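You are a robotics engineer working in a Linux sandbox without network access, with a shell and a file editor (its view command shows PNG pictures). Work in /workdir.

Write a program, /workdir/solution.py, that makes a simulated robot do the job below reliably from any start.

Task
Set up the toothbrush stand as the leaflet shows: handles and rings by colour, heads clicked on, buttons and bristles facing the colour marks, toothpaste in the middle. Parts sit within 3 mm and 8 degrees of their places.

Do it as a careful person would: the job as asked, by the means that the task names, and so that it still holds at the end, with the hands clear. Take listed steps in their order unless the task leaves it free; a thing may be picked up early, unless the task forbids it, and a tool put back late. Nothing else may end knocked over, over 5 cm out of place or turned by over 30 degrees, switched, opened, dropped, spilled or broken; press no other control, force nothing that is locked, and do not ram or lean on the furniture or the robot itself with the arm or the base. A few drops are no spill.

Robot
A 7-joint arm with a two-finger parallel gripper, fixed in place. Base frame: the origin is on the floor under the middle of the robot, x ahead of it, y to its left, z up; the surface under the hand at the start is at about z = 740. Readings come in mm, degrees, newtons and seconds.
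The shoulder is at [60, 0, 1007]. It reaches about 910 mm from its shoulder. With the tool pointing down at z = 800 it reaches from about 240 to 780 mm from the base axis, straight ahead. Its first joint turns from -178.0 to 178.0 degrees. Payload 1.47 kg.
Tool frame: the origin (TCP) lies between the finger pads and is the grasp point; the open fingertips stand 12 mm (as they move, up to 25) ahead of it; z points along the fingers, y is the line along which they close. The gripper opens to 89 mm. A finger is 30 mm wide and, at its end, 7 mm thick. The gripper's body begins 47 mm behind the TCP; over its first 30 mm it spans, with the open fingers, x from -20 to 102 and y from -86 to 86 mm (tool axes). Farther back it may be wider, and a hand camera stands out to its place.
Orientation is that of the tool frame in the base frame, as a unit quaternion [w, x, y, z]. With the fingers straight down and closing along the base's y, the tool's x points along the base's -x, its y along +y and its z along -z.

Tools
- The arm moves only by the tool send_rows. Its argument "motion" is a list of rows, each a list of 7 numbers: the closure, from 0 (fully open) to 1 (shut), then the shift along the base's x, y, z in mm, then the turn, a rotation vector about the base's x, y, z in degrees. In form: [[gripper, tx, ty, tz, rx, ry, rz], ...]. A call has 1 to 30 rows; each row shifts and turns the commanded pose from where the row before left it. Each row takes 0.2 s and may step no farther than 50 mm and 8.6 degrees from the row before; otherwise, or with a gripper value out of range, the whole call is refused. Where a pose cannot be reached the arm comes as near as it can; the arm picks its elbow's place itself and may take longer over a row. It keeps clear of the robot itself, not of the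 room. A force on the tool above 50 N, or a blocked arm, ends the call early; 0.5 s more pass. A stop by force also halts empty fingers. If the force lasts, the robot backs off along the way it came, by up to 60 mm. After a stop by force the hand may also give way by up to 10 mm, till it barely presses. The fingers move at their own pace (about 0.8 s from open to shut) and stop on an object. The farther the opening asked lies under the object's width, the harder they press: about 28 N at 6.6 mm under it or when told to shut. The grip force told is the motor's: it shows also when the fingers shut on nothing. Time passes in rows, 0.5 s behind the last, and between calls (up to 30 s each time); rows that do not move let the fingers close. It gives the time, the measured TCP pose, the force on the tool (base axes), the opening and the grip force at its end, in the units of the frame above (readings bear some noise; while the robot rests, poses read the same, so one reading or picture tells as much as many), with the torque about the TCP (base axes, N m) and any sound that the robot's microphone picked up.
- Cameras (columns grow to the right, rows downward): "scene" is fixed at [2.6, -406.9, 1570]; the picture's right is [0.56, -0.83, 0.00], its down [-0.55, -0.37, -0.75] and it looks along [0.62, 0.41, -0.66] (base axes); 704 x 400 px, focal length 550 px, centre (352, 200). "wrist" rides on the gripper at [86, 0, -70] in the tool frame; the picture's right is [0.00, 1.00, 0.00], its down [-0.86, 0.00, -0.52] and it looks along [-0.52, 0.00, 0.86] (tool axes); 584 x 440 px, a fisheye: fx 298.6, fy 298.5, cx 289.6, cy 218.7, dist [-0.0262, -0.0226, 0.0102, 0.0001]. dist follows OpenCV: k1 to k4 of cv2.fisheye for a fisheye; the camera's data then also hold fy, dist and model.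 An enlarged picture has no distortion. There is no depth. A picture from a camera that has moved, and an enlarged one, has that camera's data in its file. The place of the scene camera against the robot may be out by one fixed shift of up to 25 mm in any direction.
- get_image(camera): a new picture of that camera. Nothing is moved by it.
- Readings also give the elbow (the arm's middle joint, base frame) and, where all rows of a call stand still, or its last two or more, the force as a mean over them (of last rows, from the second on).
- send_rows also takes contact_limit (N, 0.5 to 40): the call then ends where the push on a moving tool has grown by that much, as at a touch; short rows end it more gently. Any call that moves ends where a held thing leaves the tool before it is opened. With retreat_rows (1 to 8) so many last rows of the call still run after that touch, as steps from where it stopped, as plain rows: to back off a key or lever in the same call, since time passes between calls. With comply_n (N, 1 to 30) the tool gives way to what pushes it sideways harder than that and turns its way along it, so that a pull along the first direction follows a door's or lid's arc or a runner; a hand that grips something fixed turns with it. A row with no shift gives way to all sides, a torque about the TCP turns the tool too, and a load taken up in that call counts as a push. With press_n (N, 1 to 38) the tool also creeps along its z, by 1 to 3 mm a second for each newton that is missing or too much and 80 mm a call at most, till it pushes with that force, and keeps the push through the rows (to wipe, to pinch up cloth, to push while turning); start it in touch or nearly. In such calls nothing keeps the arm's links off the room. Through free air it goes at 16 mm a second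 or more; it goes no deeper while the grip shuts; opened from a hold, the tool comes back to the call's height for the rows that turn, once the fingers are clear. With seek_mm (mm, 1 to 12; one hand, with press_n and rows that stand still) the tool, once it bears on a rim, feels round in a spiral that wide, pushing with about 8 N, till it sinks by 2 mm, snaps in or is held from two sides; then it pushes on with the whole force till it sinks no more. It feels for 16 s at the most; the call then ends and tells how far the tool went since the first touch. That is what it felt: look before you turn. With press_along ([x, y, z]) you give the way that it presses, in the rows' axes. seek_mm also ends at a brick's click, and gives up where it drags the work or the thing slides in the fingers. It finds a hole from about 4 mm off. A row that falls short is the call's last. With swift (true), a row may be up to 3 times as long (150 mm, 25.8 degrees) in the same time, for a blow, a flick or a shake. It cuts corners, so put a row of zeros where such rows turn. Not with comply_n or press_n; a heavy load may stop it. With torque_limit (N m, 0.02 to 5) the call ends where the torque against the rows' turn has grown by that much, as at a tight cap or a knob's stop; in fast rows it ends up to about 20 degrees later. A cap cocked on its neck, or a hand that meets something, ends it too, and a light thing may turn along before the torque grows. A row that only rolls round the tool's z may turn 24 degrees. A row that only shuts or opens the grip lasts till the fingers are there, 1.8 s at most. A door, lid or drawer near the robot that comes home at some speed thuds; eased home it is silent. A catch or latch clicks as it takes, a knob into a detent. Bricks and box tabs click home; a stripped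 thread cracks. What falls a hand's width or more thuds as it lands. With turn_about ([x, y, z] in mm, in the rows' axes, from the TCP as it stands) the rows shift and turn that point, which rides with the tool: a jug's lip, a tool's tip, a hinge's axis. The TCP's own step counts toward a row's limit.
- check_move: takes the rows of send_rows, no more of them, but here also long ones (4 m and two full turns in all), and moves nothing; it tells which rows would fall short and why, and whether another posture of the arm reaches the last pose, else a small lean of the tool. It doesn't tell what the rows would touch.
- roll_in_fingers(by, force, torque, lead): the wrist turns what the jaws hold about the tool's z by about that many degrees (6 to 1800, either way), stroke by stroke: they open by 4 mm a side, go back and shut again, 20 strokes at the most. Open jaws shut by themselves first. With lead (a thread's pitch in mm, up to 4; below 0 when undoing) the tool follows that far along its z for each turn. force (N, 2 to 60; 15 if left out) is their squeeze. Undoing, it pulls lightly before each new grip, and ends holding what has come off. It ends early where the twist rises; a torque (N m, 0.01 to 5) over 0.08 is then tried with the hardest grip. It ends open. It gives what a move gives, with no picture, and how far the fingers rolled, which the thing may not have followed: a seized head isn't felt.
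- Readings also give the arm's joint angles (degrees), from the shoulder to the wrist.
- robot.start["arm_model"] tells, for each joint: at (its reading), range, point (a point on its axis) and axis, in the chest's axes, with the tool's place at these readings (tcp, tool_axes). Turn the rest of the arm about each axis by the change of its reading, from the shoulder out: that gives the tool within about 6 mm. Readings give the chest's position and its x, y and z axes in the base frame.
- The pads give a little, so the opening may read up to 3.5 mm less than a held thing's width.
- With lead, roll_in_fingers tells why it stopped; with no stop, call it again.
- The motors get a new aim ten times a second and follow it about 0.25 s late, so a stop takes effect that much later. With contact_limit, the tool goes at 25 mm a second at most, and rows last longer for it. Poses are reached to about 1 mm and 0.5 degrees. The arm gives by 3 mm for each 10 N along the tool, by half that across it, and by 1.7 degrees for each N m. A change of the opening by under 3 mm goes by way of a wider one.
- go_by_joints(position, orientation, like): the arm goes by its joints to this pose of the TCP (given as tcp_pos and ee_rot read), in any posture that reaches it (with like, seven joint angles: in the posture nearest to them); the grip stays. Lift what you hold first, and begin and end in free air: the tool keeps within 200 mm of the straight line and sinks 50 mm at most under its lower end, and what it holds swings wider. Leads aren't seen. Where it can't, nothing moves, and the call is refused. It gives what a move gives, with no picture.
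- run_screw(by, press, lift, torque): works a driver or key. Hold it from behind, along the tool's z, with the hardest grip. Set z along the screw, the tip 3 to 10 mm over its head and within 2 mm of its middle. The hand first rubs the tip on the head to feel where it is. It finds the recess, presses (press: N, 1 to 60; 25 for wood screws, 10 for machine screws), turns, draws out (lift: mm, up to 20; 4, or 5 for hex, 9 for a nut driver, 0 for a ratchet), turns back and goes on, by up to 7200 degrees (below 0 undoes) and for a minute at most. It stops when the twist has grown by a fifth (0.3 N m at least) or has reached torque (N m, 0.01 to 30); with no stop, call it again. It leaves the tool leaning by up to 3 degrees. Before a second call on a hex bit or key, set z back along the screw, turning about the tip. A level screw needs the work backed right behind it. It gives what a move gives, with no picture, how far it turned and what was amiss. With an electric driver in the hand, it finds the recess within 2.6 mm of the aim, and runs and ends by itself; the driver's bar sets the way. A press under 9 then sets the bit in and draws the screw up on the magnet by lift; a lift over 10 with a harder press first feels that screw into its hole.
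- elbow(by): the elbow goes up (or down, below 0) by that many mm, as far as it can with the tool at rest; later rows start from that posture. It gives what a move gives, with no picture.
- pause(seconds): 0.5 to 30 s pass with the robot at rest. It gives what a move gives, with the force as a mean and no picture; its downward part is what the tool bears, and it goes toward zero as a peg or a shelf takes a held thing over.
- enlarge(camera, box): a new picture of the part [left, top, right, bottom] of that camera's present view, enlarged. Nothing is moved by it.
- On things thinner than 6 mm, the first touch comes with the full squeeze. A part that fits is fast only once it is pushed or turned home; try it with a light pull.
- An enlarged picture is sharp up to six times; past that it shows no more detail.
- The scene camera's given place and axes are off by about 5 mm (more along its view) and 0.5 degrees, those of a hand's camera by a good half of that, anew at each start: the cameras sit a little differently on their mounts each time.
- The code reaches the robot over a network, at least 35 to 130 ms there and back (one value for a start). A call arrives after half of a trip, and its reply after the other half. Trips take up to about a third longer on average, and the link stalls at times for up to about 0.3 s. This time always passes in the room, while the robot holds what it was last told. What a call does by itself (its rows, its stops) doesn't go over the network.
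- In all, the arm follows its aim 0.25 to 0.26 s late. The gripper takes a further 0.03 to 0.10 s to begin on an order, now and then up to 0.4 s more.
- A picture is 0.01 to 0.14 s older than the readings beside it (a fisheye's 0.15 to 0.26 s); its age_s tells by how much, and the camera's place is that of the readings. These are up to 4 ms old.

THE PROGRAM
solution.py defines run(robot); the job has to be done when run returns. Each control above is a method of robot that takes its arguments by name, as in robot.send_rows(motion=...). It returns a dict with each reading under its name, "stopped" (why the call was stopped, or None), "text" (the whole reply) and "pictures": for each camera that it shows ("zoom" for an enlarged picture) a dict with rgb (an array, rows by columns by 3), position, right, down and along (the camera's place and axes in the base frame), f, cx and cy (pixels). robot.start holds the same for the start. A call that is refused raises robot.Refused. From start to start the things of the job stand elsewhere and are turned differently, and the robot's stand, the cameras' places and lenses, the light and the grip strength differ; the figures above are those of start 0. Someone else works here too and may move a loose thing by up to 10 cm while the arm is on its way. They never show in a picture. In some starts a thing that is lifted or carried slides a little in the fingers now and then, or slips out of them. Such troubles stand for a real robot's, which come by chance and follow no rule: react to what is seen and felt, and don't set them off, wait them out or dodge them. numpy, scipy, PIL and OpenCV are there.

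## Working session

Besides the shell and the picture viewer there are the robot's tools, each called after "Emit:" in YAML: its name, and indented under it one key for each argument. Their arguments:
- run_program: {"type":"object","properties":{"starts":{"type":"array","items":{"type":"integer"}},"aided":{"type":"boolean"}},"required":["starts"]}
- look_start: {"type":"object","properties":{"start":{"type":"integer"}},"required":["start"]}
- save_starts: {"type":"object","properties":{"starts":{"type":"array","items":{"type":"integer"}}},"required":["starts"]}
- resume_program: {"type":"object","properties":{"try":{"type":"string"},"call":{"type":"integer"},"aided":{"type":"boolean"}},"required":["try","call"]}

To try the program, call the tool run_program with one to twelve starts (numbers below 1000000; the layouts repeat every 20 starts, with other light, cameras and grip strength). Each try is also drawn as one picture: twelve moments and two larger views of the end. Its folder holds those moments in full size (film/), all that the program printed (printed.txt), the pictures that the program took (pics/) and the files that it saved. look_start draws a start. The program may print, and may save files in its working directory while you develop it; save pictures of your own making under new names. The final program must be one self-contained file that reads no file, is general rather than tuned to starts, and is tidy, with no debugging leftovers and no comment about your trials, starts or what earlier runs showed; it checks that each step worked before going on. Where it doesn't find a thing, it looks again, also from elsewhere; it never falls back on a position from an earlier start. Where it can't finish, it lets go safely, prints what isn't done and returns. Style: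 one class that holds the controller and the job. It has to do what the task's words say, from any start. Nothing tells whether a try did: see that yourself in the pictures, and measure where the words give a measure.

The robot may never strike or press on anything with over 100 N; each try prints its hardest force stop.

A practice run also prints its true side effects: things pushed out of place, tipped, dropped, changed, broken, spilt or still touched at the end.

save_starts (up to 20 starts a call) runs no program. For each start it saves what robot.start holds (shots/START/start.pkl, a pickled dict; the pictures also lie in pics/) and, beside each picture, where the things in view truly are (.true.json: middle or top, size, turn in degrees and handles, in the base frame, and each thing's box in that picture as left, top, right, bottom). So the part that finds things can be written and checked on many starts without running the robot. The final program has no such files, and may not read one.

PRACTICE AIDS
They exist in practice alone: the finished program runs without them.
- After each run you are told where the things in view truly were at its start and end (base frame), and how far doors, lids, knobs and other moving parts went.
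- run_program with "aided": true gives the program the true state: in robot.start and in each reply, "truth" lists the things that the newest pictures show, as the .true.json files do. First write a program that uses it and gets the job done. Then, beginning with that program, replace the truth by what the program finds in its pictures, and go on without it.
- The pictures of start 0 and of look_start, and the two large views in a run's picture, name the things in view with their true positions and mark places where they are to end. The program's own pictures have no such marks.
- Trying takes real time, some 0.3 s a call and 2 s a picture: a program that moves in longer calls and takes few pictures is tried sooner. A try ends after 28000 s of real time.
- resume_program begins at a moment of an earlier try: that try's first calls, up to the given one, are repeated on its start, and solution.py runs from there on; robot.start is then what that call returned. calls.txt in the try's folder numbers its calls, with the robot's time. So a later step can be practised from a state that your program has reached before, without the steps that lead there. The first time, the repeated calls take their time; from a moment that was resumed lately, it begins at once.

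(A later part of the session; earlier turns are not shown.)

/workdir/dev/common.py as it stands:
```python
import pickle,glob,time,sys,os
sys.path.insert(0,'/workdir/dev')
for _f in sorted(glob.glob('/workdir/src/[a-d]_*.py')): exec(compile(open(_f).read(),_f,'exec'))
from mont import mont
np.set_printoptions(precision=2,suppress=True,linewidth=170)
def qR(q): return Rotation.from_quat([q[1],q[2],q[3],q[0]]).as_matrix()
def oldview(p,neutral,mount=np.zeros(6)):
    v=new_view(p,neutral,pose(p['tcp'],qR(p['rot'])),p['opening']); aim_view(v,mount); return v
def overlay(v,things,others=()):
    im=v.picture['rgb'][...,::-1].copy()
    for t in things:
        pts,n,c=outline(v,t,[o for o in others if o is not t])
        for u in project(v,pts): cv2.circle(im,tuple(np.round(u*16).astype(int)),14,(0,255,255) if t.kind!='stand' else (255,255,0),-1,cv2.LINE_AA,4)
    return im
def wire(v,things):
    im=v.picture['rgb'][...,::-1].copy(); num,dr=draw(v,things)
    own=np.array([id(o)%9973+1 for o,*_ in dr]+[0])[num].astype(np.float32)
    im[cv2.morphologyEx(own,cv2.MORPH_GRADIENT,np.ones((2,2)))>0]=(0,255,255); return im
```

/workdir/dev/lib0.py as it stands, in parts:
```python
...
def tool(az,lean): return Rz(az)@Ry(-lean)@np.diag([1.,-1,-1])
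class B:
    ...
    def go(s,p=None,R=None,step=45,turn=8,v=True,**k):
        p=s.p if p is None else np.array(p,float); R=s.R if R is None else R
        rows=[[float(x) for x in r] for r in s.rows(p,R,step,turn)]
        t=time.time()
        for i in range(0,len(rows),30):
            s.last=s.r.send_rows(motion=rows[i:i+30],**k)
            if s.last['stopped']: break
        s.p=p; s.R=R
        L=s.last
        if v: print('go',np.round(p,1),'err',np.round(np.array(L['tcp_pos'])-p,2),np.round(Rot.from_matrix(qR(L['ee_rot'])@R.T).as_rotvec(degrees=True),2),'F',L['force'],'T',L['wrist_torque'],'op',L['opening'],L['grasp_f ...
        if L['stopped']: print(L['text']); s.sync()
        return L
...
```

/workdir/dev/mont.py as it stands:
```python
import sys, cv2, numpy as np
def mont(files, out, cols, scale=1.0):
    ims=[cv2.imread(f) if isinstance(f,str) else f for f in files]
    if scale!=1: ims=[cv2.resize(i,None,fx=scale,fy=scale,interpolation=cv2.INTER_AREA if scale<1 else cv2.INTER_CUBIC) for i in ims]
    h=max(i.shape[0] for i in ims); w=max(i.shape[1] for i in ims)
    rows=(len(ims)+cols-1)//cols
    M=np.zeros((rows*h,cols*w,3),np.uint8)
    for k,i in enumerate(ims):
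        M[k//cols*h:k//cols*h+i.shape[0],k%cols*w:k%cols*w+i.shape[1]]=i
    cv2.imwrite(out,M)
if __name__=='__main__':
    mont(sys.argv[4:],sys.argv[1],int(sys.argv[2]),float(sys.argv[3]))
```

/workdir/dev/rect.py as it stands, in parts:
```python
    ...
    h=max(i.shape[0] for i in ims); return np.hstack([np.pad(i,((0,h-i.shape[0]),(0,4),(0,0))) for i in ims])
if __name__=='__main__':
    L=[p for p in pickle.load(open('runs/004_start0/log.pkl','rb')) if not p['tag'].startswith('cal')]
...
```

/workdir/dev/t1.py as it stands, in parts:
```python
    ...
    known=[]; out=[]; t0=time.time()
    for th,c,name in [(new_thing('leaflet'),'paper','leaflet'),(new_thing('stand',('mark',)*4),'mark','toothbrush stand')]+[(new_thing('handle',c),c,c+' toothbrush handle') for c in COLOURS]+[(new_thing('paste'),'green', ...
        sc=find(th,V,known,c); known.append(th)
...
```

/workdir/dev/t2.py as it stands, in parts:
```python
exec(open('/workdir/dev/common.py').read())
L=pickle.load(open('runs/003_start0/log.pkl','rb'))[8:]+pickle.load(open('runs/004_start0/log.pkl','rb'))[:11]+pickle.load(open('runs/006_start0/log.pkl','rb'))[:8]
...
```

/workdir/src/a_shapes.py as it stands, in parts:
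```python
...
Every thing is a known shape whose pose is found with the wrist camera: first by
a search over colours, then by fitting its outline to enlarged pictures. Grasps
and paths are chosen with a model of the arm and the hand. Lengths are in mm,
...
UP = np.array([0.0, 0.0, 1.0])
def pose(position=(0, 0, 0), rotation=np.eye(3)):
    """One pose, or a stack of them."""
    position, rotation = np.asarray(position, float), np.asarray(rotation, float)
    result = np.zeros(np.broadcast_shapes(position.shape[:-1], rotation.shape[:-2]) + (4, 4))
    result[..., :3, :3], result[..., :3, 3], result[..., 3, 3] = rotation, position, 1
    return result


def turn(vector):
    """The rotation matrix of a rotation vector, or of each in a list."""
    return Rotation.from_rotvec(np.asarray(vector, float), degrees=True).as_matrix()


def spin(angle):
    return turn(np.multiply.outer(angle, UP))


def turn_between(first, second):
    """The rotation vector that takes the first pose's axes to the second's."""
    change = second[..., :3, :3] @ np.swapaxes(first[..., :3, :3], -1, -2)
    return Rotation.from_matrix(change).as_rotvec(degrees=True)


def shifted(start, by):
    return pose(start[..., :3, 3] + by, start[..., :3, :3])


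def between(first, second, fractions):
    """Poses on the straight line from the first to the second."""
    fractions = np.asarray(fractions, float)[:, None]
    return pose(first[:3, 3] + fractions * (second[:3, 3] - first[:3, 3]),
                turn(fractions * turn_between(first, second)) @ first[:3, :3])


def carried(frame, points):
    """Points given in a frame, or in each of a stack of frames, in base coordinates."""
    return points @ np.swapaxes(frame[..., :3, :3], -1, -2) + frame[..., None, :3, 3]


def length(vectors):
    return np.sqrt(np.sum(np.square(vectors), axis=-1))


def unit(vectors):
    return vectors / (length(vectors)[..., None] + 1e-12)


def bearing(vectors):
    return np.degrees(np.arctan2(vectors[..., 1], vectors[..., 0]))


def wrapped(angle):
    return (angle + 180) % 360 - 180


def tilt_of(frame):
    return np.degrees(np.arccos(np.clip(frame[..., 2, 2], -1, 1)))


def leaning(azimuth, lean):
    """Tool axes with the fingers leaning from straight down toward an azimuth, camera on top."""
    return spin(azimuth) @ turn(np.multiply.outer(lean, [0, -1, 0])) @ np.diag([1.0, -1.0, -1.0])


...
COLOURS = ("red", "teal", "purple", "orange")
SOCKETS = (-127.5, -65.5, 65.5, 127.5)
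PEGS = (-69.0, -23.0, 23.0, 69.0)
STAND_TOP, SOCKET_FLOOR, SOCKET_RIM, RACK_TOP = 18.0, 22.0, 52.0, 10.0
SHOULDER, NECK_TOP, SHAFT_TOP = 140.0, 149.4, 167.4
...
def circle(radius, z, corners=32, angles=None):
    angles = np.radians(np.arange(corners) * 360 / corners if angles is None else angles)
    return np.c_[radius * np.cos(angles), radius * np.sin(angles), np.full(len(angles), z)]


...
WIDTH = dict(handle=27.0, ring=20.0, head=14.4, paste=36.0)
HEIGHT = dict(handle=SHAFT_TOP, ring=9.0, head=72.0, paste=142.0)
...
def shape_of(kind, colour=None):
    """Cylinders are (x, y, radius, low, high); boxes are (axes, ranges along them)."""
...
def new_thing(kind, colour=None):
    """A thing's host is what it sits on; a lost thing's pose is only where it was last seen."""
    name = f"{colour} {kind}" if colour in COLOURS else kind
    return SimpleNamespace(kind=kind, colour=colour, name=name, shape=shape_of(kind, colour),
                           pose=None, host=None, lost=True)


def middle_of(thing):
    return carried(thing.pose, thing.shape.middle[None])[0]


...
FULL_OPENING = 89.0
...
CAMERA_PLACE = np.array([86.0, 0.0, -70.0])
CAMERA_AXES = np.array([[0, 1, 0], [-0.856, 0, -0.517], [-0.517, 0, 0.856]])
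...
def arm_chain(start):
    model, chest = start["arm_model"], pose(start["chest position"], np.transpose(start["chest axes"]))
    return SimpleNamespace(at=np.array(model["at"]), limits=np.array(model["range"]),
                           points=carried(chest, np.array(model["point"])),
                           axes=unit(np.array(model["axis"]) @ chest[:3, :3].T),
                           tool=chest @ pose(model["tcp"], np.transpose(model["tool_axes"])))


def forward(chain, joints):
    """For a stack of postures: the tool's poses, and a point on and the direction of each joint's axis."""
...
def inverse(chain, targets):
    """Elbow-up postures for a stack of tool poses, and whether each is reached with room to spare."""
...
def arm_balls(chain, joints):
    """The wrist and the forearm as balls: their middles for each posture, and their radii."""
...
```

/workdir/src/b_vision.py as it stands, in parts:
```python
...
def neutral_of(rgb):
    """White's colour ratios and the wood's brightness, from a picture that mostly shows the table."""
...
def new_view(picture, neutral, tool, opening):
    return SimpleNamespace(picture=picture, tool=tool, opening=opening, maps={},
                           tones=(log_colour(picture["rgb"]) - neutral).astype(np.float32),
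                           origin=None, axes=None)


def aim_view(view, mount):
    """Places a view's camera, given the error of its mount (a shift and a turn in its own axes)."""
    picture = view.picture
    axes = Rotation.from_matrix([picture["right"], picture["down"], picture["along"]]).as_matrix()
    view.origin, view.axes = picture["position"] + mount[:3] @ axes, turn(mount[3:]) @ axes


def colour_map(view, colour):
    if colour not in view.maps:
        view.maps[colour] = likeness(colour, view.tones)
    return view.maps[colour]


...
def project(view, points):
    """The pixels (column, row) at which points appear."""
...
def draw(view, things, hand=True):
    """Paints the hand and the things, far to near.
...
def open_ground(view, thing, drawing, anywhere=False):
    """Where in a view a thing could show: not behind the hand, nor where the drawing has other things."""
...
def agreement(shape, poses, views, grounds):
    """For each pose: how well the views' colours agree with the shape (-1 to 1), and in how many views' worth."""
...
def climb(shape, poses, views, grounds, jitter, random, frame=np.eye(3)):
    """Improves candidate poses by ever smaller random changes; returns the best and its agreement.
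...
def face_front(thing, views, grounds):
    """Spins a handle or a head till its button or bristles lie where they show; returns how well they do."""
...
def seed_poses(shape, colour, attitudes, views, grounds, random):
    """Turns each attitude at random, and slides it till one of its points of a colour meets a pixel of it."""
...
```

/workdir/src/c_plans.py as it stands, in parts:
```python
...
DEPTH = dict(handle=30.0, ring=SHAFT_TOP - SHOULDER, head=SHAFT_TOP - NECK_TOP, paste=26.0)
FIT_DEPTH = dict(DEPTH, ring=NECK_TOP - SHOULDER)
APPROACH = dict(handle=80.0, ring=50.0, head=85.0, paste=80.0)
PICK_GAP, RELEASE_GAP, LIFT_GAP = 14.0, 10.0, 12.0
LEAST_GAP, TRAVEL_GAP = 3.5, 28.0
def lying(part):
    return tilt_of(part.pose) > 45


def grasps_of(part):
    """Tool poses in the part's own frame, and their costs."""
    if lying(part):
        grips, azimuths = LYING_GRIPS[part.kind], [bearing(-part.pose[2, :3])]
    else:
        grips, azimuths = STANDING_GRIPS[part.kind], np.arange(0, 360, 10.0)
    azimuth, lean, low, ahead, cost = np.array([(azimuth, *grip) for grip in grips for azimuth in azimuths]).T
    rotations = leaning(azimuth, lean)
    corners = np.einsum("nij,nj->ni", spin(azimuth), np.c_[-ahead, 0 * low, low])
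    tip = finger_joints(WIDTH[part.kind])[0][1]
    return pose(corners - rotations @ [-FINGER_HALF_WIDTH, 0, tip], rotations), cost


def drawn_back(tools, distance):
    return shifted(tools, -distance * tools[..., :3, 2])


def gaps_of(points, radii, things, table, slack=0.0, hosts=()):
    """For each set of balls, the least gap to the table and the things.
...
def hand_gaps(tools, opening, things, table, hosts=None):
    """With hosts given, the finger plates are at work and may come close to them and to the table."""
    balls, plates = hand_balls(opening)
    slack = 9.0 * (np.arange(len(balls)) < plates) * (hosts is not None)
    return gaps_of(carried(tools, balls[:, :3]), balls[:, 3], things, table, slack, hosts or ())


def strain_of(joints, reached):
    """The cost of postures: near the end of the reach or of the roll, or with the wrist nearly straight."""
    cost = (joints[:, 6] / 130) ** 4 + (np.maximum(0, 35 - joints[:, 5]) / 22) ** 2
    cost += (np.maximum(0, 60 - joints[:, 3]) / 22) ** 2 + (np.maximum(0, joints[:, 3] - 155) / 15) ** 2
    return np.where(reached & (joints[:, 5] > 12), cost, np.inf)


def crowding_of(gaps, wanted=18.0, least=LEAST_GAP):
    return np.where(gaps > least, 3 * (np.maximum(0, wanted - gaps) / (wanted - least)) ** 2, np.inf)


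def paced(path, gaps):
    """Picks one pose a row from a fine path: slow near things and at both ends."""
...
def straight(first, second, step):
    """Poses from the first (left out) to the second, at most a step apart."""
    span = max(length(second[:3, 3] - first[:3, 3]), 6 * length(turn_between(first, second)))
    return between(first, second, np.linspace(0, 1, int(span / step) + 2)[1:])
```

```bash
cd /workdir; cat > src/d_job.py <<'E'
# --------------------------------------------------------------------------- the job

TABLE_HEIGHT = 740.0
SHOULDER_X = 60.0
# Wide views of the table: azimuth, radius and height over the table of the tool, and its lean.
SURVEYS = (((32, 540, 320, 45), (0, 540, 320, 45), (-32, 540, 320, 45),
            (-36, 410, 320, 22), (0, 410, 320, 22), (36, 410, 320, 22)),
           ((48, 620, 270, 30), (16, 660, 270, 30), (-16, 660, 270, 30), (-48, 620, 270, 30),
            (-55, 420, 270, 15), (-18, 420, 270, 15), (18, 420, 270, 15), (55, 420, 270, 15)))
TELLTALE = dict(leaflet="paper", stand="mark", rack="blue", paste="green", head="white")
FIXED = 1e-4


class StandJob:
    """The controller and the job. A step that goes wrong raises RuntimeError and is tried anew."""

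    def __init__(self, robot):
        self.robot, self.chain = robot, arm_chain(robot.start)
        self.random = np.random.default_rng(0)
        self.table, self.mount, self.neutral = TABLE_HEIGHT, np.zeros(6), None
        self.leaflet, self.stand, self.rack = new_thing("leaflet"), new_thing("stand", ("mark",) * 4), new_thing("rack")
        self.handles = {colour: new_thing("handle", colour) for colour in COLOURS}
        self.rings = {colour: new_thing("ring", colour) for colour in COLOURS}
        self.heads, self.paste = [new_thing("head") for _ in PEGS], new_thing("paste")
        self.things = [self.leaflet, self.stand, *self.handles.values(), self.paste, self.rack,
                       *self.heads, *self.rings.values()]
        self.places, self.overview = [], []
        self.held, self.hold, self.opening = None, None, FULL_OPENING
        self.note(robot.start)
        self.aim = self.tool

    # ----------------------------------------------------------------------- moving

    def note(self, reply):
        self.reading = reply
        self.tool = pose(reply["tcp_pos"], Rotation.from_quat(np.roll(reply["ee_rot"], -1)).as_matrix())
        if self.held:
            self.held.pose = self.tool @ self.hold

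    def follow(self, path, rests=0, **options):
        """Sends one pose a row, then some rows of rest. Returns whether a touch stopped the tool."""
        path = np.array([self.aim, *path] + [path[-1]] * rests)
        rows = np.c_[np.full(len(path) - 1, 1 - self.opening / FULL_OPENING),
                     np.diff(path[:, :3, 3], axis=0), turn_between(path[:-1], path[1:])]
        for first in range(0, len(rows), 30):
            self.note(self.robot.send_rows(motion=rows[first:first + 30].tolist(), **options))
            stopped = self.reading["stopped"]
            if stopped:
                break
        short = length(self.tool[:3, 3] - path[-1, :3, 3]) > 7 or length(turn_between(self.tool, path[-1])) > 3
        self.aim = self.tool if stopped or short else path[-1]
        if self.held and (self.reading["opening"] < 4 or "left the tool" in (stopped or "")):
            self.check_hold()
        if short and not stopped:
            raise RuntimeError("the arm fell short of its aim")
        return bool(stopped)

    def check_hold(self):
        self.note(self.robot.pause(seconds=2))
        if self.reading["opening"] < 4:
            part, self.held = self.held, None
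            part.lost, part.host = True, None
            raise RuntimeError(f"the {part.name} slipped out of the fingers")

    def slide(self, target, step=10.0, **options):
        return self.follow(straight(self.aim, target, step), **options)

    def settle(self, target, tolerance=0.5):
        """Trims the aim till the measured pose is the target."""
        for _ in range(6):
            miss = target[:3, 3] - self.tool[:3, 3]
            if length(miss * [1, 1, 0.7]) < tolerance:
                break
            trim = between(self.tool, target, [0.5])[0] @ np.linalg.inv(self.tool)
            self.follow([trim @ self.aim], rests=1)
        self.aim = target

    def open_to(self, opening):
        if opening != self.opening:
            self.opening = opening
            self.follow([self.aim])

    def known(self, *but):
        return [thing for thing in self.things if not thing.lost and all(thing is not other for other in but)]

    def route(self, target):
        """The lowest clear way to a pose: straight up, across by the joints, and straight down."""
        ends = np.array([self.aim, target])
        far = length(ends[1, :2, 3] - ends[0, :2, 3]) > 100
        lowest = max(*ends[:, 2, 3], self.table + 215 * (far and not self.held))
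        heights = lowest + np.array([0, 30, 60, 100, 150, 210])
        corners = np.repeat(ends[None], len(heights), axis=0)
        corners[..., 2, 3] = heights[:, None]
        postures = inverse(self.chain, np.concatenate([ends, *corners]))[0].reshape(-1, 2, 7)
        things, best = self.known(self.held), (np.inf, None, None)
        for height, (first, second) in zip(heights, postures[1:]):
            if best[0] < height - lowest:
                break
            cruise = np.linspace(first, second, int(np.abs(second - first).max()) + 2)
            across = forward(self.chain, cruise)[0]
            up, down = straight(self.aim, across[0], 8), straight(across[-1], target, 8)
            path = np.concatenate([[self.aim], up, across[1:], down])
            joints = np.concatenate([np.linspace(postures[0, 0], first, len(up) + 1), cruise[1:],
                                     np.linspace(second, postures[0, 1], len(down))])
            gaps = np.minimum(hand_gaps(path, self.reading["opening"], things, self.table),
                              gaps_of(*arm_balls(self.chain, joints), things, self.table))
            if self.held:
                gaps = np.minimum(gaps, gaps_of(carried(path @ self.hold, self.held.shape.skin), 0, things, self.table))
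            steps = np.r_[0, length(np.diff(path[:, :3, 3], axis=0)) + length(turn_between(path[:-1], path[1:]))]
            cost = height - lowest + np.sum(steps * np.maximum(0, TRAVEL_GAP - gaps) ** 2) / 40
            if cost < best[0] and gaps.min() > min(LEAST_GAP, gaps[0] - 1, gaps[-1] - 1):
                best = cost, path, gaps
        if best[1] is None:
            raise RuntimeError("there is no clear way")
        return paced(*best[1:])

    def travel(self, target):
        if self.follow(self.route(target), rests=2):
            raise RuntimeError("the arm was stopped on its way")
        if self.drift() > 20:
            self.note(self.robot.elbow(by=300))

    def drift(self):
        """How far the joints have wandered from the posture that the plans count on."""
        return np.abs(inverse(self.chain, self.aim[None])[0][0] - self.reading["joint angles"]).max()

    def take_posture(self, target):
        """Goes up into free air, and on by the joints into the elbow-up posture at a pose."""
        self.slide(shifted(self.aim, UP * max(0, self.table + 360 - self.aim[2, 3])), step=25)
        self.note(self.robot.go_by_joints(position=target[:3, 3].tolist(),
                                          orientation=np.roll(Rotation.from_matrix(target[:3, :3]).as_quat(), 1).tolist(),
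                                          like=inverse(self.chain, target[None])[0][0].tolist()))
        self.aim = target
        self.follow([target], rests=1)

    # ----------------------------------------------------------------------- looking

    def view_of(self, picture):
        if self.neutral is None:
            self.neutral = neutral_of(picture["rgb"])
        view = new_view(picture, self.neutral, self.tool, self.reading["opening"])
        aim_view(view, self.mount)
        return view

    def wide_view(self):
        return self.view_of(self.robot.get_image(camera="wrist")["pictures"]["wrist"])

    def close_view(self, points, margin=14.0):
        """An enlarged picture that takes in the points."""
        lens = self.robot.start["pictures"]["wrist"]
        camera = SimpleNamespace(picture=lens, origin=carried(self.tool, CAMERA_PLACE[None])[0],
                                 axes=CAMERA_AXES @ self.tool[:3, :3].T)
        pixels = project(camera, points)
        size = np.array(lens["rgb"].shape[1::-1])
        half = np.ptp(pixels, axis=0).max() / 2 + margin * lens["f"] / length(points - camera.origin).min()
        half = np.clip(half, 45, size[1] / 2)
        middle = np.clip((pixels.min(axis=0) + pixels.max(axis=0)) / 2, half, size - half)
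        box = np.r_[middle - half, middle + half].tolist()
        return self.view_of(self.robot.enlarge(camera="wrist", box=box)["pictures"]["zoom"])

    def viewpoint(self, thing, azimuth, slant, distance=290.0):
        """A clear, reachable pose above all loose things, from which the camera looks nearly as asked."""
        grid = np.array([(a, s, d) for a in np.arange(0, 360, 15) for s in (2, 14, 27, 40)
                         for d in distance * np.array([0.8, 1, 1.25])])
        sights, rotations = leaning(grid[:, 0], grid[:, 1])[:, :, 2], leaning(grid[:, 0], grid[:, 1] + 15)
        cameras = middle_of(thing) - sights * grid[:, 2:]
        tools = pose(cameras - rotations @ CAMERA_PLACE, rotations)
        joints, reached = inverse(self.chain, tools)
        cost = strain_of(joints, reached) + 6 * length(sights - leaning(azimuth, slant)[:, 2])
        cost += np.abs(grid[:, 2] - distance) / 90 + length(turn_between(tools, self.aim)) / 200
        good = np.flatnonzero(np.isfinite(cost))
        gaps = np.minimum(hand_gaps(tools[good], self.opening, self.known(), self.table + 150),
                          gaps_of(*arm_balls(self.chain, joints[good]), self.known(), self.table + 150))
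        cost[good] += crowding_of(gaps, 40, 20)
        blockers = [other for other in self.known(thing) if other.kind != "ring" and other is not thing.host
                    and other.host is not thing and thing is not self.stand]
        for share in (0.15, 0.5, 0.9):
            spot = carried(thing.pose, UP[None] * share * HEIGHT.get(thing.kind, 20))
            lines = spot + unit(cameras[good] - spot)[:, None] * np.arange(20, 220, 8)[:, None]
            cost[good] += 1.2 * (gaps_of(lines, 6, blockers, -np.inf) < 0)
        if not np.isfinite(cost.min()):
            raise RuntimeError(f"there is no view of the {thing.name}")
        return tools[np.argmin(cost)]

    def look_at(self, thing, aside=0.0):
        """Goes to where a thing shows well, its front most of all, and takes an enlarged picture."""
        azimuth, slant = bearing(middle_of(thing) - [SHOULDER_X, 0, 0]), 14
        if thing.kind in ("handle", "head", "paste") and not lying(thing):
            slant = 40
            if thing.kind != "paste" and not thing.lost and thing.faced:
                azimuth = bearing(thing.pose[:3, 1])
        elif thing.host:
            slant = 40
        self.travel(self.viewpoint(thing, azimuth + aside, slant))
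        points = carried(thing.pose, thing.shape.corners)
        if thing.host and thing.host.kind == "handle":
            points = np.r_[points, carried(thing.host.pose, circle(13.5, 85, 8))]
        return self.close_view(points, margin=14 + 16 * thing.lost)

    def shift(self, thing, old_pose):
        """Takes along what sits on a thing whose pose has been revised."""
        for guest in self.known():
            if guest.host is thing and old_pose is not None:
                before, guest.pose = guest.pose, thing.pose @ np.linalg.inv(old_pose) @ guest.pose
                self.shift(guest, before)

    def leeway(self, thing):
        """How far a thing may be off as it rests: along and about the axes of a frame, through a pivot."""
        turning = 8 if thing.kind not in ("ring", "paste") else FIXED
        frame, pivot = np.eye(3), thing.pose[:3, 3]
        if thing is self.held:
            frame, pivot = axis_frame(thing, self.tool[:3, 1]), carried(self.tool, 12 * UP[None])[0]
            freedom = 2.5, 0.4, 2.5, 0.5, 3, turning / 4
        elif thing.kind in WIDTH and lying(thing):
            frame, pivot = axis_frame(thing, np.cross(UP, thing.pose[:3, 2])), middle_of(thing)
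            freedom = 0.7, 4, 4, 8, 2.5, turning * 2
        elif thing.host is None:
            freedom = 4, 4, 0.1, FIXED, FIXED, turning
        elif thing.host is self.rack:
            freedom = 4, 4, 0.2, 0.5, 0.5, turning
        elif thing.kind == "handle":
            freedom = 0.8, 0.8, 0.2, 1, 1, turning
        elif thing.kind == "paste":
            freedom = 0.8, 0.8, 3, 1, 1, turning
        else:
            freedom = 0.5, 0.5, 3, 0.5, 0.5, turning
        return np.array(freedom, float), frame, pivot

    def measure(self, thing, views, roam=0.0, respin=True):
        """Fits a thing to views, after a search round its pose if it may roam. Tells whether it is there."""
        before, others = thing.pose, self.known(thing)
        others = [other for other in others if other.host is not thing or thing.kind == "handle"]
        grounds = [open_ground(view, thing, draw(view, others)) for view in views]
        if roam:
            freedom, frame, _ = self.leeway(thing)
            jitter = np.r_[freedom[:5], 0 if thing.kind in WIDTH else 0.5] * roam
            thing.pose, _ = climb(thing.shape, thing.pose[None], views, grounds, np.r_[jitter, 0], self.random, frame)
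        if roam and respin and thing.kind in ("handle", "head"):
            freedom, frame, pivot = self.leeway(thing)
            if thing.kind == "handle":
                fit(thing, views, others, np.r_[freedom[:5], FIXED], frame, pivot)
            thing.faced = face_front(thing, views, grounds) > dict(handle=20, head=8)[thing.kind]
        freedom, frame, pivot = self.leeway(thing)
        freedom[5] = freedom[5] if respin else min(freedom[5], 1.0)
        share, _ = fit(thing, views, others, freedom, frame, pivot)
        score = agreement(thing.shape, thing.pose[None], views, grounds)[0][0]
        thing.quality = share, score
        if share < 0.25 or score < 0.2:
            thing.pose = before
            return False
        self.shift(thing, before)
        return True

    def search(self, thing, views, banned=()):
        """The best pose for a thing anywhere on the table, standing or lying, and its agreement."""
        others = self.known(thing)
        grounds = [open_ground(view, thing, draw(view, others), anywhere=True) for view in views]
        size = length(np.ptp(thing.shape.corners, axis=0)[:2])
        attitudes = [(pose(UP * self.table)[None].repeat(2000, axis=0), [5 + size / 25] * 2 + [0, 0, 0, 10, 0])]
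        if thing.kind in WIDTH and thing.pose is not None:
            level = turn([90 - 1.5 * (thing.kind == "head"), 0, 0]) @ spin(self.random.uniform(0, 360, 3000))
            attitudes.append((pose(UP * (self.table + WIDTH[thing.kind] / 2), level), [6, 6, 0, 0, 0, 12, 30]))
        best = None, -1.0
        for poses, jitter in attitudes:
            poses = seed_poses(thing.shape, TELLTALE.get(thing.kind, thing.colour), poses, views, grounds, self.random)
            middles = carried(poses, thing.shape.middle[None])
            radius = length(middles[:, 0, :2] - [SHOULDER_X, 0])
            kept = (radius > 230) & (radius < 1100) & (middles[:, 0, 0] > 150) & (np.abs(middles[:, 0, 1]) < 700)
            kept &= gaps_of(middles, 3, others, -np.inf) > 0
            for spot in banned:
                kept &= length(middles[:, 0] - spot) > 25
            if kept.any():
                found = climb(thing.shape, poses[kept], views, grounds, np.array(jitter), self.random)
                best = max(best, found, key=lambda each: each[1])
        return best

    def survey(self, stations):
        self.open_to(FULL_OPENING)
        self.overview = []
        for azimuth, radius, height, lean in stations:
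            target = pose(spin(azimuth) @ [radius, 0, self.table + height] + [SHOULDER_X, 0, 0], leaning(azimuth, lean))
            if self.neutral is None:
                self.take_posture(target)
            else:
                self.travel(target)
            self.overview.append(self.wide_view())
        return self.overview

    def guesses(self, thing):
        """Poses at which a lost thing is worth a close look, from ever wider searches."""
        banned = []
        for stations in (None, *SURVEYS):
            if stations:
                views = self.survey(stations)
            else:
                views = [self.wide_view()]
            for _ in range(3 if stations else 1):
                guess, score = self.search(thing, views, banned)
                if score < (0.15 if stations else 0.35):
                    break
                banned.append(carried(guess, thing.shape.middle[None])[0])
                yield guess

    def examine(self, thing, roam):
        """Looks at a thing from close by, from more sides if need be. Tells whether it is where it was thought."""
        views = []
        for aside in (0, 70, -70, 140):
            views.append(self.look_at(thing, aside))
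            if thing.host and thing.host.kind == "handle":
                self.measure(thing.host, views, respin=False)
            if not self.measure(thing, views, roam, respin=True):
                return False
            thing.lost = False
            if thing.kind in WIDTH and lying(thing):
                if aside:
                    break
            elif thing.faced or thing.kind not in ("handle", "head"):
                break
        return True

    def locate(self, thing):
        """Measures a thing where it should be; failing that, wherever it can be found."""
        if thing.pose is not None and thing.pose[2, 3] < self.table + 30 or thing.host:
            if self.examine(thing, roam=0 if thing.host and thing.faced else 1):
                return
        thing.lost, thing.host, thing.faced = True, None, False
        for guess in self.guesses(thing):
            before, thing.pose = thing.pose, guess
            self.shift(thing, before)
            if self.examine(thing, roam=1.5):
                return
            thing.lost = True
        raise RuntimeError(f"the {thing.name} is nowhere to be seen")

    def glance(self):
        """Checks in a wide picture that the things in sight have stayed put; returns those that have not."""
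        view = self.wide_view()
        drawing, moved = draw(view, self.known()), []
        for thing in self.known(self.held):
            if thing.kind != "ring" and thing.host is None and length(middle_of(thing) - view.origin) < 650:
                score, seen = agreement(thing.shape, thing.pose[None], [view], [open_ground(view, thing, drawing)])
                thing.glanced = score[0], seen[0]
                if seen[0] > 0.6 and score[0] < 0:
                    moved.append(thing)
        return moved

    # ----------------------------------------------------------------------- getting to know the table

    def explore(self):
        """Finds the things in wide views, and calibrates the camera's mount on the stand."""
        views = self.survey(SURVEYS[0])
        self.neutral = np.median([neutral_of(view.picture["rgb"]) for view in views], axis=0)
        views = self.overview = [self.view_of(view.picture, view) for view in views] if False else views
        doubtful = []
        for thing in self.things:
            if thing.kind == "head":
                continue
            guess, score = self.search(thing, views)
            thing.scored = score
            if score > 0.15:
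                thing.pose, thing.lost = guess, False
            if score < 0.5 and thing.kind != "ring":
                doubtful.append(thing)
        if self.stand.lost:
            self.locate(self.stand)
        self.calibrate()
        self.locate(self.rack)
        for head, x in zip(self.heads, PEGS):
            head.pose, head.host, head.lost = self.rack.pose @ pose([x, 0, RACK_TOP]), self.rack, False
        for thing in doubtful:
            if thing.kind in WIDTH:
                self.locate(thing)

    def calibrate(self):
        """Reads the marks' colours, and fits the stand and the camera's mount to views from several sides."""
        stand, views = self.stand, []
        outward = bearing(stand.pose[:3, 3] - [SHOULDER_X, 0, 0])
        marks = np.concatenate([part.corners for part in stand.shape.pieces if part.weight > 1])
        for aside, slant, distance in ((0, 10, 300), (-80, 40, 300), (-60, 2, 240), (0, 40, 380), (60, 2, 240), (80, 40, 300)):
            self.travel(self.viewpoint(stand, outward + aside, slant, distance))
            views.append(self.close_view(carried(stand.pose, marks), margin=22))
        spots = marks.reshape(len(SOCKETS), -1, 3).mean(axis=1)
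        likes = 0
        for view in views:
            pixels = np.round(project(view, carried(stand.pose, spots))).astype(int)
            columns, rows = np.clip(pixels, 0, np.array(view.tones.shape[1::-1]) - 1).T
            likes = likes + np.array([cv2.blur(colour_map(view, colour), (15, 15))[rows, columns] for colour in COLOURS]).T
        stand.colour = tuple(COLOURS[index] for index in linear_sum_assignment(-likes)[1])
        stand.shape = shape_of("stand", stand.colour)
        for search in (10, 3):
            share, _ = fit(stand, views, self.known(stand), [10, 10, 5, FIXED, FIXED, 3], search=search, mount=self.mount)
        stand.quality = share, 0
        if share < 0.3:
            raise RuntimeError("the stand's marks don't fit")
        for thing in self.known(stand):
            thing.pose = shifted(thing.pose, UP * (stand.pose[2, 3] - self.table))
        self.table = stand.pose[2, 3]
        for view in self.overview:
            aim_view(view, self.mount)

    # ----------------------------------------------------------------------- planning

    def effort(self, tools, part, gap, host, depth):
        """The cost of gripping or releasing a part at each of the tool poses, with the ways there and back."""
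        _, first, back = np.unique(np.round(tools.reshape(-1, 16), 2) + 0.0, axis=0, return_index=True, return_inverse=True)
        work = tools.reshape(-1, 4, 4)[first]
        stops = [work, drawn_back(work, APPROACH[part.kind]), shifted(work, UP * (depth + LIFT_GAP))]
        joints, reached = inverse(self.chain, np.concatenate(stops))
        cost = strain_of(joints, reached).reshape(len(stops), -1).max(axis=0)
        good = np.flatnonzero(np.isfinite(cost))
        things = self.known(part)
        hosts = [thing for thing in things if host and host.kind == "handle" and (thing is host or thing.host is host)]
        gaps = gaps_of(*arm_balls(self.chain, joints[good]), things, self.table) - 6
        for distance in (0, 15, 35, 60):
            gaps = np.minimum(gaps, hand_gaps(drawn_back(work[good], distance), WIDTH[part.kind] + gap,
                                              things, self.table, hosts))
        cost[good] += crowding_of(gaps)
        return cost[back].reshape(tools.shape[:-2])

    def plan(self, part, goals, costs, host):
        """The cheapest grasp and goal with which a part can be both taken and set down, or None."""
        grasps, grasp_costs = grasps_of(part)
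        grasp_costs = grasp_costs + self.effort(part.pose @ grasps, part, PICK_GAP, part.host, self.depth_in(part, part.host))
        usable = np.isfinite(grasp_costs)
        if not usable.any():
            return None
        grasps, tools = grasps[usable], goals[:, None] @ grasps[usable]
        totals = grasp_costs[usable] + np.reshape(costs, (-1, 1))
        totals = totals + self.effort(tools, part, RELEASE_GAP, host, self.depth_in(part, host))
        totals += np.abs(wrapped(bearing(tools[..., :3, 1]) - bearing((part.pose @ grasps)[:, :3, 1]))) / 300
        goal, grasp = np.unravel_index(np.argmin(totals), totals.shape)
        if np.isfinite(totals[goal, grasp]):
            return SimpleNamespace(grasp=grasps[grasp], goal=goals[goal], host=host, cost=totals[goal, grasp])
        return None

    @staticmethod
    def depth_in(part, host):
        return DEPTH[part.kind] if host else 0.0

    def free_spots(self, part):
        """The roomiest spots of bare table within easy reach."""
        spots = np.array([spin(azimuth) @ [radius, 0, self.table] + [SHOULDER_X, 0, 0]
                          for azimuth in range(-45, 46, 5) for radius in (400, 440, 480, 520)])
        cost = 3 * np.maximum(0, 60 - gaps_of(spots[:, None] + UP * 10, 60, self.known(part), -np.inf))
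        cost += 0.2 * length(spots - part.pose[:3, 3]) + 0.3 * np.abs(length(spots[:, :2] - [SHOULDER_X, 0]) - 480)
        bare = np.zeros(len(spots))
        for view in self.overview:
            wood = cv2.blur(colour_map(view, "wood"), (41, 41))
            columns, rows = np.clip(project(view, spots), 0, np.array(wood.shape[::-1]) - 1).astype(int).T
            bare = np.maximum(bare, wood[rows, columns])
        return spots[np.argsort(cost + 600 * np.maximum(0, 0.8 - bare))[:3]]

    def plan_for(self, part, place):
        """Straight to its place if that can be done; else onto the table, turned so that it then can."""
        goal, turns = self.goal_of(place), np.arange(0, 360, 10.0)
        if part.kind in ("ring", "paste"):
            plan = self.plan(part, goal @ pose(rotation=spin(turns)), 0 * turns, place.host)
        else:
            plan = None if lying(part) else self.plan(part, goal[None], 0, place.host)
        if plan:
            return plan
        spots, goal_side = self.free_spots(part), goal[:3, 3] - [SHOULDER_X, 0, 0]
        wanted = bearing(goal[:3, 0]) - bearing(goal_side) + bearing(spots - [SHOULDER_X, 0, 0])
        goals = pose(spots[:, None], spin((wanted[:, None] + turns).ravel()).reshape(len(spots), -1, 3, 3))
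        costs = np.add.outer(0.2 * np.arange(len(spots)), (wrapped(turns) / 70) ** 2 * (not lying(part)))
        plan = self.plan(part, goals.reshape(-1, 4, 4), costs, None)
        if not plan:
            raise RuntimeError(f"the {part.name} can't be gripped where it is")
        return plan

    # ----------------------------------------------------------------------- handling

    def grip(self, part, grasp):
        """Comes along the fingers after a last look, and closes them on a part."""
        width, planned = WIDTH[part.kind], part.pose
        self.open_to(width + PICK_GAP)
        self.travel(drawn_back(planned @ grasp, APPROACH[part.kind]))
        view = self.close_view(carried(planned, part.shape.corners))
        if not self.measure(part, [view], respin=False) or length(part.pose[:3, 3] - planned[:3, 3]) > 5:
            raise RuntimeError(f"the {part.name} is no longer where it was")
        target = part.pose @ grasp
        self.slide(drawn_back(target, APPROACH[part.kind] - 5))
        if self.slide(target, step=5, contact_limit=5) and length(self.tool[:3, 3] - target[:3, 3]) > 3:
            raise RuntimeError(f"the fingers met something on their way to the {part.name}")
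        self.settle(target, 0.7)
        self.open_to(0.0)
        if not width - 9 < self.reading["opening"] < width + 2:
            raise RuntimeError(f"the fingers missed the {part.name}")
        self.held, self.hold = part, np.linalg.inv(grasp)

    def lift(self, part):
        rise, part.host = self.depth_in(part, part.host) + LIFT_GAP, None
        self.slide(shifted(self.aim, UP * rise), step=6)

    def sight_in_hand(self, part, goal, host):
        """Measures the held part, and a handle below it; returns the tool pose that brings it to its goal."""
        view = self.close_view(np.r_[carried(part.pose, part.shape.corners), carried(goal, circle(14, -15, 8))], margin=8)
        if self.measure(part, [view]) or self.measure(part, [view], roam=2, respin=False):
            self.hold = np.linalg.inv(self.tool) @ part.pose
        if host and host.kind == "handle":
            seat = np.linalg.inv(host.pose) @ goal
            if not self.measure(host, [view], respin=False):
                raise RuntimeError(f"the {host.name} isn't where it was")
            goal = pose((host.pose @ seat)[:3, 3], goal[:3, :3])
        return goal @ np.linalg.inv(self.hold)

    def set_down(self, part, goal, host):
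        """Lowers the held part onto its host or the table by feel; tries beside the spot where it is blocked."""
        depth, entered = self.depth_in(part, host), ENTERED[part.kind] if host else 8
        self.travel(shifted(goal @ np.linalg.inv(self.hold), UP * (depth + LIFT_GAP)))
        nudge = np.zeros(3)
        for attempt in range(7):
            target = shifted(self.sight_in_hand(part, goal, host), nudge)
            above = shifted(target, UP * (depth + 4))
            self.slide(above, step=5, rests=1, contact_limit=8)
            self.settle(above)
            self.slide(shifted(target, -6 * UP), step=2, contact_limit=4)
            if self.tool[2, 3] - target[2, 3] < entered:
                break
            nudge = spin(140.0 * attempt) @ [1.2 + 0.25 * attempt, 0, 0]
            self.slide(shifted(target, UP * (depth + LIFT_GAP)), step=5, rests=2)
        else:
            raise RuntimeError(f"the {part.name} won't go in")
        if part.kind == "head" and host:
            self.click(target, 16)
        part.host = host

    def click(self, target, force):
        """Presses a head home on its shaft."""
        for limit in (force, force + 8):
            self.slide(shifted(self.aim, UP * (target[2, 3] - 12 - self.aim[2, 3])), step=1, contact_limit=limit)
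            if self.tool[2, 3] - target[2, 3] < 1.5:
                break

    def let_go(self, part):
        self.held = None
        self.open_to(WIDTH[part.kind] + RELEASE_GAP)
        self.slide(drawn_back(self.aim, APPROACH[part.kind]), step=8)

    # ----------------------------------------------------------------------- the steps

    def lay_out(self):
        """The places of the parts, step by step as in the leaflet, the farthest of each step first."""
        sockets = sorted(zip(SOCKETS, self.stand.colour),
                         key=lambda each: -length((self.stand.pose @ [each[0], 0, 0, 1])[:2] - [SHOULDER_X, 0]))
        for kind, parts, height in (("handle", self.handles, SOCKET_FLOOR), ("ring", self.rings, SHOULDER),
                                    ("head", {}, NECK_TOP)):
            for x, colour in sockets:
                host, seat = (self.stand, [x, 0, height]) if kind == "handle" else (self.handles[colour], [0, 0, height])
                self.places.append(SimpleNamespace(kind=kind, colour=colour, part=parts.get(colour), host=host,
                                                   seat=seat, done=False))
        self.places.append(SimpleNamespace(kind="paste", colour="middle", part=self.paste, host=self.stand,
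                                           seat=[0, 0, SOCKET_FLOOR], done=False))

    def goal_of(self, place):
        """On the host's seat and along its axis, with the front toward the marks."""
        frame = axis_frame(place.host, self.stand.pose[:3, 1])
        return pose((place.host.pose @ pose(place.seat))[:3, 3], frame)

    def misfit(self, place):
        """How far a place's part is off: sideways, in height, in tilt and in spin."""
        offset = np.linalg.inv(self.goal_of(place)) @ place.part.pose
        turning = abs(bearing(offset[:3, 0])) * (place.kind in ("handle", "head"))
        return np.array([length(offset[:2, 3]), abs(offset[2, 3]), tilt_of(offset), turning])

    def fill(self, place):
        """Works on a place till its part is seen to sit right."""
        if place.part is None:
            free = [head for head in self.heads if all(head is not other.part for other in self.places)]
            place.part = min(free, key=lambda head: length(head.pose[:2, 3]))
        part = place.part
        for _ in range(5):
            self.locate(part)
            place.done = bool(np.all(self.misfit(place) < TOLERANCES))
            if place.done:
                return
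            for thing in self.glance():
                self.locate(thing)
            plan = self.plan_for(part, place)
            self.grip(part, plan.grasp)
            if part.kind == "head" and part.host is place.host:
                self.click(self.goal_of(place) @ plan.grasp, 22)
            else:
                self.lift(part)
                self.set_down(part, plan.goal, plan.host)
            self.let_go(part)
        raise RuntimeError(f"the {part.name} still doesn't sit right")

    def recover(self):
        """After a setback: sets down what is held, and draws the hand back."""
        part = self.held
        if part:
            spots = self.free_spots(part)
            goal = pose(spots[0], axis_frame(SimpleNamespace(pose=np.eye(4)), part.pose[:3, 1]))
            self.set_down(part, goal, None)
            self.let_go(part)
        else:
            self.open_to(max(self.opening, self.reading["opening"] + RELEASE_GAP if self.opening == 0 else 0))
            self.slide(drawn_back(self.aim, 40))

    def work(self):
        self.explore()
        self.lay_out()
        for kind in ("handle", "ring", "head", "paste"):
            for _ in range(4):
                for place in self.places:
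                    earlier = [other for other in self.places[:self.places.index(place)] if other.colour == place.colour]
                    if place.kind == kind and not place.done and all(other.done for other in earlier):
                        try:
                            self.fill(place)
                        except RuntimeError as setback:
                            print(f"Setback: {setback}.")
                            self.recover()
        self.travel(self.viewpoint(self.stand, bearing(self.stand.pose[:3, 3]), 30, 420))
        undone = [f"{place.colour} {place.kind}" for place in self.places if not place.done]
        print("Not done: " + ", ".join(undone) + "." if undone else "The stand is set up.")


def run(robot):
    StandJob(robot).work()
E
python - <<'E'
s=open('/workdir/src/c_plans.py').read()
s=s.replace("FIT_DEPTH = dict(DEPTH, ring=NECK_TOP - SHOULDER)\n","ENTERED = dict(handle=10.0, ring=4.5, head=13.5, paste=10.0)\nTOLERANCES = (2.5, 2.0, 5.0, 5.0)\n")
s=s.replace('''def grasps_of(part):''','''def axis_frame(thing, side):
    """Axes with z along a thing's own, and y as near to a given direction as that allows."""
    axis = thing.pose[:3, 2]
    across = unit(np.cross(side, axis))
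    return np.c_[across, np.cross(axis, across), axis]


def grasps_of(part):''')
open('/workdir/src/c_plans.py','w').write(s)
s=open('/workdir/src/a_shapes.py').read()
s=s.replace("pose=None, host=None, lost=True)","pose=None, host=None, lost=True, faced=False)")
open('/workdir/src/a_shapes.py','w').write(s)
s=open('/workdir/src/d_job.py').read()
s=s.replace('''        self.neutral = np.median([neutral_of(view.picture["rgb"]) for view in views], axis=0)
        views = self.overview = [self.view_of(view.picture, view) for view in views] if False else views
''','')
s=s.replace("self.places[:self.places.index(place)]","self.places[:number]").replace("for place in self.places:\n                    earlier","for number, place in enumerate(self.places):\n                    earlier")
open('/workdir/src/d_job.py','w').write(s)
E
```

```text
(no output)
```

```bash
cd /workdir; cat > dev/mock.py <<'E'
exec(open('/workdir/dev/common.py').read())
import json
class Mock:
    class Refused(Exception): pass
    def __init__(s,n):
        s.start=pickle.load(open(f'/workdir/shots/{n}/start.pkl','rb')); s.ch=arm_chain(s.start); s.q=np.array(s.start['joint angles']); s.cmd=forward(s.ch,s.q[None])[0][0]
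        s.op=89; s.calls=0; s.rows=0; s.worst=0; s.elbows=0; s.job=None
    def track(s,t,null=False):
        for _ in range(3):
            tools,points,axes=forward(s.ch,s.q[None])
            e=np.r_[t[:3,3]-tools[0,:3,3],300*np.radians(turn_between(tools[0],t))]
            if length(e)<.3 and not null: break
            J=np.concatenate([np.cross(axes[0],tools[0,:3,3]-points[0]),300*axes[0]],axis=1)
            d=np.degrees(J@np.linalg.solve(J.T@J+30*np.eye(6),e))
            s.q=np.clip(s.q+d/max(1,np.abs(d).max()/10),*s.ch.limits.T)
    def reply(s,stopped=None):
        t=forward(s.ch,s.q[None])[0][0]; s.calls+=1
        return {'tcp_pos':t[:3,3],'ee_rot':np.roll(Rotation.from_matrix(t[:3,:3]).as_quat(),1),'opening':s.op,'stopped':stopped,'joint angles':s.q.copy(),'force':[0,0,0]}
    def send_rows(s,motion,contact_limit=None):
        m=np.array(motion); assert len(m)<=30 and length(m[:,1:4]).max()<=50 and length(m[:,4:]).max()<=8.6
        stop=None
        for r in m:
            n=pose(s.cmd[:3,3]+r[1:4],turn(r[4:])@s.cmd[:3,:3])
            if contact_limit and s.job.held and r[3]<0 and (n@s.job.hold)[2,3]<s.floor-.01:
                n=shifted(n,UP*(s.floor-(n@s.job.hold)[2,3])); stop='touch'
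            for t in between(s.cmd,n,[.5,1]): s.track(t)
            s.cmd=n; s.rows+=1
            if stop: break
        s.op=89*(1-m[-1,0]) if m[-1,0]<1 else s.width-1
        return s.reply(stop)
    def pause(s,seconds): return s.reply()
    def go_by_joints(s,position,orientation,like):
        s.q=np.array(like); s.cmd=pose(position,qR(orientation)); return s.reply()
    def elbow(s,by):
        s.elbows+=1
        for _ in range(60):
            tools,points,axes=forward(s.ch,s.q[None]); J=np.concatenate([np.cross(axes[0],tools[0,:3,3]-points[0]),300*axes[0]],axis=1)
            n=np.linalg.svd(J.T)[2][-1]; z=forward(s.ch,np.array([s.q+3*n,s.q,s.q-3*n]))[1][:,3,2]; k=np.argmax(z)
            if k==1: break
            s.q=s.q+3*n*(1-k); s.track(s.cmd,True)
        return s.reply()
def truth_things(n):
    T={}
    for f in sorted(glob.glob(f'/workdir/shots/{n}/pics/*.true.json')):
        for t in json.load(open(f))['things']: T[(t['name'],tuple(t['centre']))]=t
    if n<10:
        for p in pickle.load(open(f'/workdir/runs/009_start{20+n}/log.pkl','rb')):
            for t in p['truth'] or []: T[(t['name'],tuple(t['centre']))]=t
    return list(T.values())
class Dry(StandJob):
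    def wide_view(s): return None
    def close_view(s,*a,**k): return None
    def glance(s): return []
    def measure(s,t,*a,**k): t.faced=True; return True
    def explore(s):
        T=truth_things(s.n); heads=list(s.heads); seen=set()
        for t in T:
            n=t['name']; c=n.split()[0]
            if n in seen and n!='brush head': continue
            seen.add(n)
            th=s.stand if 'stand' in n else s.paste if 'paste' in n else s.rack if 'rack' in n else s.leaflet if 'leaflet' in n else s.handles[c] if 'handle' in n else s.rings[c] if 'ring' in n else None
            P=pose([*t['centre'][:2],750 if n=='brush head' else 740],spin(t['yaw']))
            if n=='brush head':
                P=P@pose([0,2,0])
                if not heads or any(h.pose is not None and length(h.pose[:3,3]-P[:3,3])<9 for h in s.heads): continue
                th=heads.pop(); th.host=s.rack
            if th is None: continue
            if th is s.leaflet: P=P@pose([0,-96.5,0])
            th.pose,th.lost=P,False
        if s.rack.lost:
            s.rack.pose=pose([*np.mean([h.pose[:2,3] for h in s.heads if not h.lost],axis=0),740],s.heads[-1].pose[:3,:3]); s.rack.lost=False
        s.missing=[t.name for t in s.things if t.lost]
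        for t in s.things:
            if t.lost and t.kind!='leaflet': t.pose,t.lost=pose([430+40*s.random.random(),s.random.uniform(-300,300),740]),False
        s.stand.colour=COLOURS; s.neutral=None
        az,r,h,l=SURVEYS[0][0]; s.take_posture(pose(spin(az)@[r,0,740+h]+[60,0,0],leaning(az,l))); s.log=[]; s.drifts=[]; s.low=[]
    def plan_for(s,part,place):
        p=StandJob.plan_for(s,part,place); s.robot.width=WIDTH[part.kind]; s.robot.floor=p.goal[2,3]
        s.log.append('%s%s%d:%.1f'%(part.kind[0].upper() if part.kind=='head' else part.kind[0],'' if p.host else '*',round(180-tilt_of(p.grasp)),p.cost)); return p
    def travel(s,t):
        StandJob.travel(s,t); s.drifts.append(s.drift())
    def follow(s,path,*a,**k):
        r=StandJob.follow(s,path,*a,**k); return r
    def route(s,t):
        global paced
        p0=paced
        def pp(path,gaps): s.low.append(gaps.min()); return p0(path,gaps)
        paced=pp
        try: return StandJob.route(s,t)
        finally: paced=p0
if __name__=='__main__':
  for n in map(int,sys.argv[1:]):
    t=time.time(); r=Mock(n); j=r.job=Dry(r); j.n=n
    j.work(); print(n,'%.0fs'%(time.time()-t),'miss',j.missing,'calls',r.calls,'rows',r.rows,'elb',r.elbows,'drift',np.sort(j.drifts)[-3:].round(),'gap',np.sort(j.low)[:2].round(),*j.log,flush=True)
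E
export OMP_NUM_THREADS=1 OPENBLAS_NUM_THREADS=1; timeout 500 python dev/mock.py 0 1 2>&1 | tail -20
```

```text
                ~~~~~~~~~~~~~~^^^^^
  File "/workdir/src/d_job.py", line 114, in route
    raise RuntimeError("there is no clear way")
RuntimeError: there is no clear way

During handling of the above exception, another exception occurred:

Traceback (most recent call last):
  File "/workdir/dev/mock.py", line 94, in <module>
    j.work(); print(n,'%.0fs'%(time.time()-t),'miss',j.missing,'calls',r.calls,'rows',r.rows,'elb',r.elbows,'drift',np.sort(j.drifts)[-3:].round(),'gap',np.sort(j.low)[:2].round(),*j.log,flush=True)
    ~~~~~~^^
  File "/workdir/src/d_job.py", line 611, in work
    self.recover()
    ~~~~~~~~~~~~^^
  File "/workdir/src/d_job.py", line 593, in recover
    self.set_down(part, goal, None)
    ~~~~~~~~~~~~~^^^^^^^^^^^^^^^^^^
  File "/workdir/src/d_job.py", line 521, in set_down
    raise RuntimeError(f"the {part.name} won't go in")
RuntimeError: the paste won't go in
```

```bash
cd /workdir; wc -l src/*; export OMP_NUM_THREADS=1 OPENBLAS_NUM_THREADS=1; cat > dev/t2.py <<'E'
__name__='x'
exec(open('/workdir/dev/mock.py').read())
r=Mock(0); j=r.job=Dry(r); j.n=0
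def rec(): raise SystemExit
j.recover=rec
try: j.work()
except SystemExit: pass
print(j.log,j.low[-5:],j.aim,j.hold,j.reading['opening'])
p=j.plan(j.paste,j.goal_of(j.places[-1])@pose(rotation=spin(np.arange(0,360,10.))),np.zeros(36),j.stand) if 0 else None
T=j.goal_of(j.places[-1]); 
for dz in (0,20,38,60,100): print(dz,gaps_of(carried(shifted(T,UP*dz)[None],j.paste.shape.skin),0,j.known(j.paste),740))
E
python dev/t2.py
```

```text
  355 src/a_shapes.py
  318 src/b_vision.py
  101 src/c_plans.py
  618 src/d_job.py
 1392 total
The stand is set up.
['h18:0.4', 'h*30:1.1', 'h18:0.2', 'h18:0.4', 'h30:0.7', 'r15:1.6', 'r15:1.0', 'r15:1.1', 'r15:1.1', 'H20:1.2', 'H20:1.2', 'H20:1.1', 'H20:1.1', 'p30:1.2'] [np.float64(60.0), np.float64(34.23975282764348), np.float64(8.161996317609175), np.float64(30.2070794248476), np.float64(60.0)] [[   0.64    0.5     0.58  486.09]
 [   0.37   -0.87    0.33   83.13]
 [   0.67    0.     -0.74 1030.66]
 [   0.      0.      0.      1.  ]] [[  0.75  -0.43   0.5  -52.94]
 [ -0.5   -0.87  -0.    -0.  ]
 [  0.43  -0.25  -0.87 103.97]
 [  0.     0.     0.     1.  ]] 46.00000000000001
0 [-5.]
20 [-2.]
38 [16.]
60 [34.]
100 [34.]
```

```bash
cd /workdir; export OMP_NUM_THREADS=1 OPENBLAS_NUM_THREADS=1; sed -i 's/Mock(0)/Mock(1)/; s/j.n=0/j.n=1/' dev/t2.py; cat >> dev/t2.py <<'E'
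print(j.stand.pose, j.paste.pose[:3,3],[(t.name,t.pose[:3,3]) for t in j.things if t.kind in('leaflet','rack')],j.missing)
for t in j.known(j.paste): print(t.name,hand_gaps(j.aim[None],35,[t],740),gaps_of(carried(j.paste.pose[None],j.paste.shape.skin),0,[t],740),end=';')
E
python dev/t2.py
```

```text
Setback: there is no clear way.
['h18:0.2', 'h18:4.3', 'h18:0.2', 'h30:0.2', 'r15:1.0', 'r15:1.5', 'r15:1.3', 'r15:1.4', 'H20:1.3', 'H20:1.2', 'H20:1.3', 'H20:1.1', 'p30:1.4'] [np.float64(19.63705310013912), np.float64(12.887572389464726), np.float64(18.978560414204747), np.float64(60.0), np.float64(34.239750615384956)] [[   0.86    0.14    0.5   804.92]
 [   0.12   -0.99    0.07 -263.85]
 [   0.5     0.     -0.87  868.51]
 [   0.      0.      0.      1.  ]] [[ -0.66  -0.56   0.5  -52.94]
 [ -0.64   0.77   0.    -0.  ]
 [ -0.38  -0.32  -0.87 103.97]
 [  0.     0.     0.     1.  ]] 35.0
0 [-5.]
20 [-2.]
38 [16.]
60 [34.]
100 [34.]Traceback (most recent call last):
  File "/workdir/dev/t2.py", line 12, in <module>
    print(j.stand.pose, j.paste.pose[:3,3],[(t.name,t.pose[:3,3]) for t in j.things if t.kind in('leaflet','rack')],j.missing)
                                                    ~~~~~~^^^^^^
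TypeError: 'NoneType' object is not subscriptable
```

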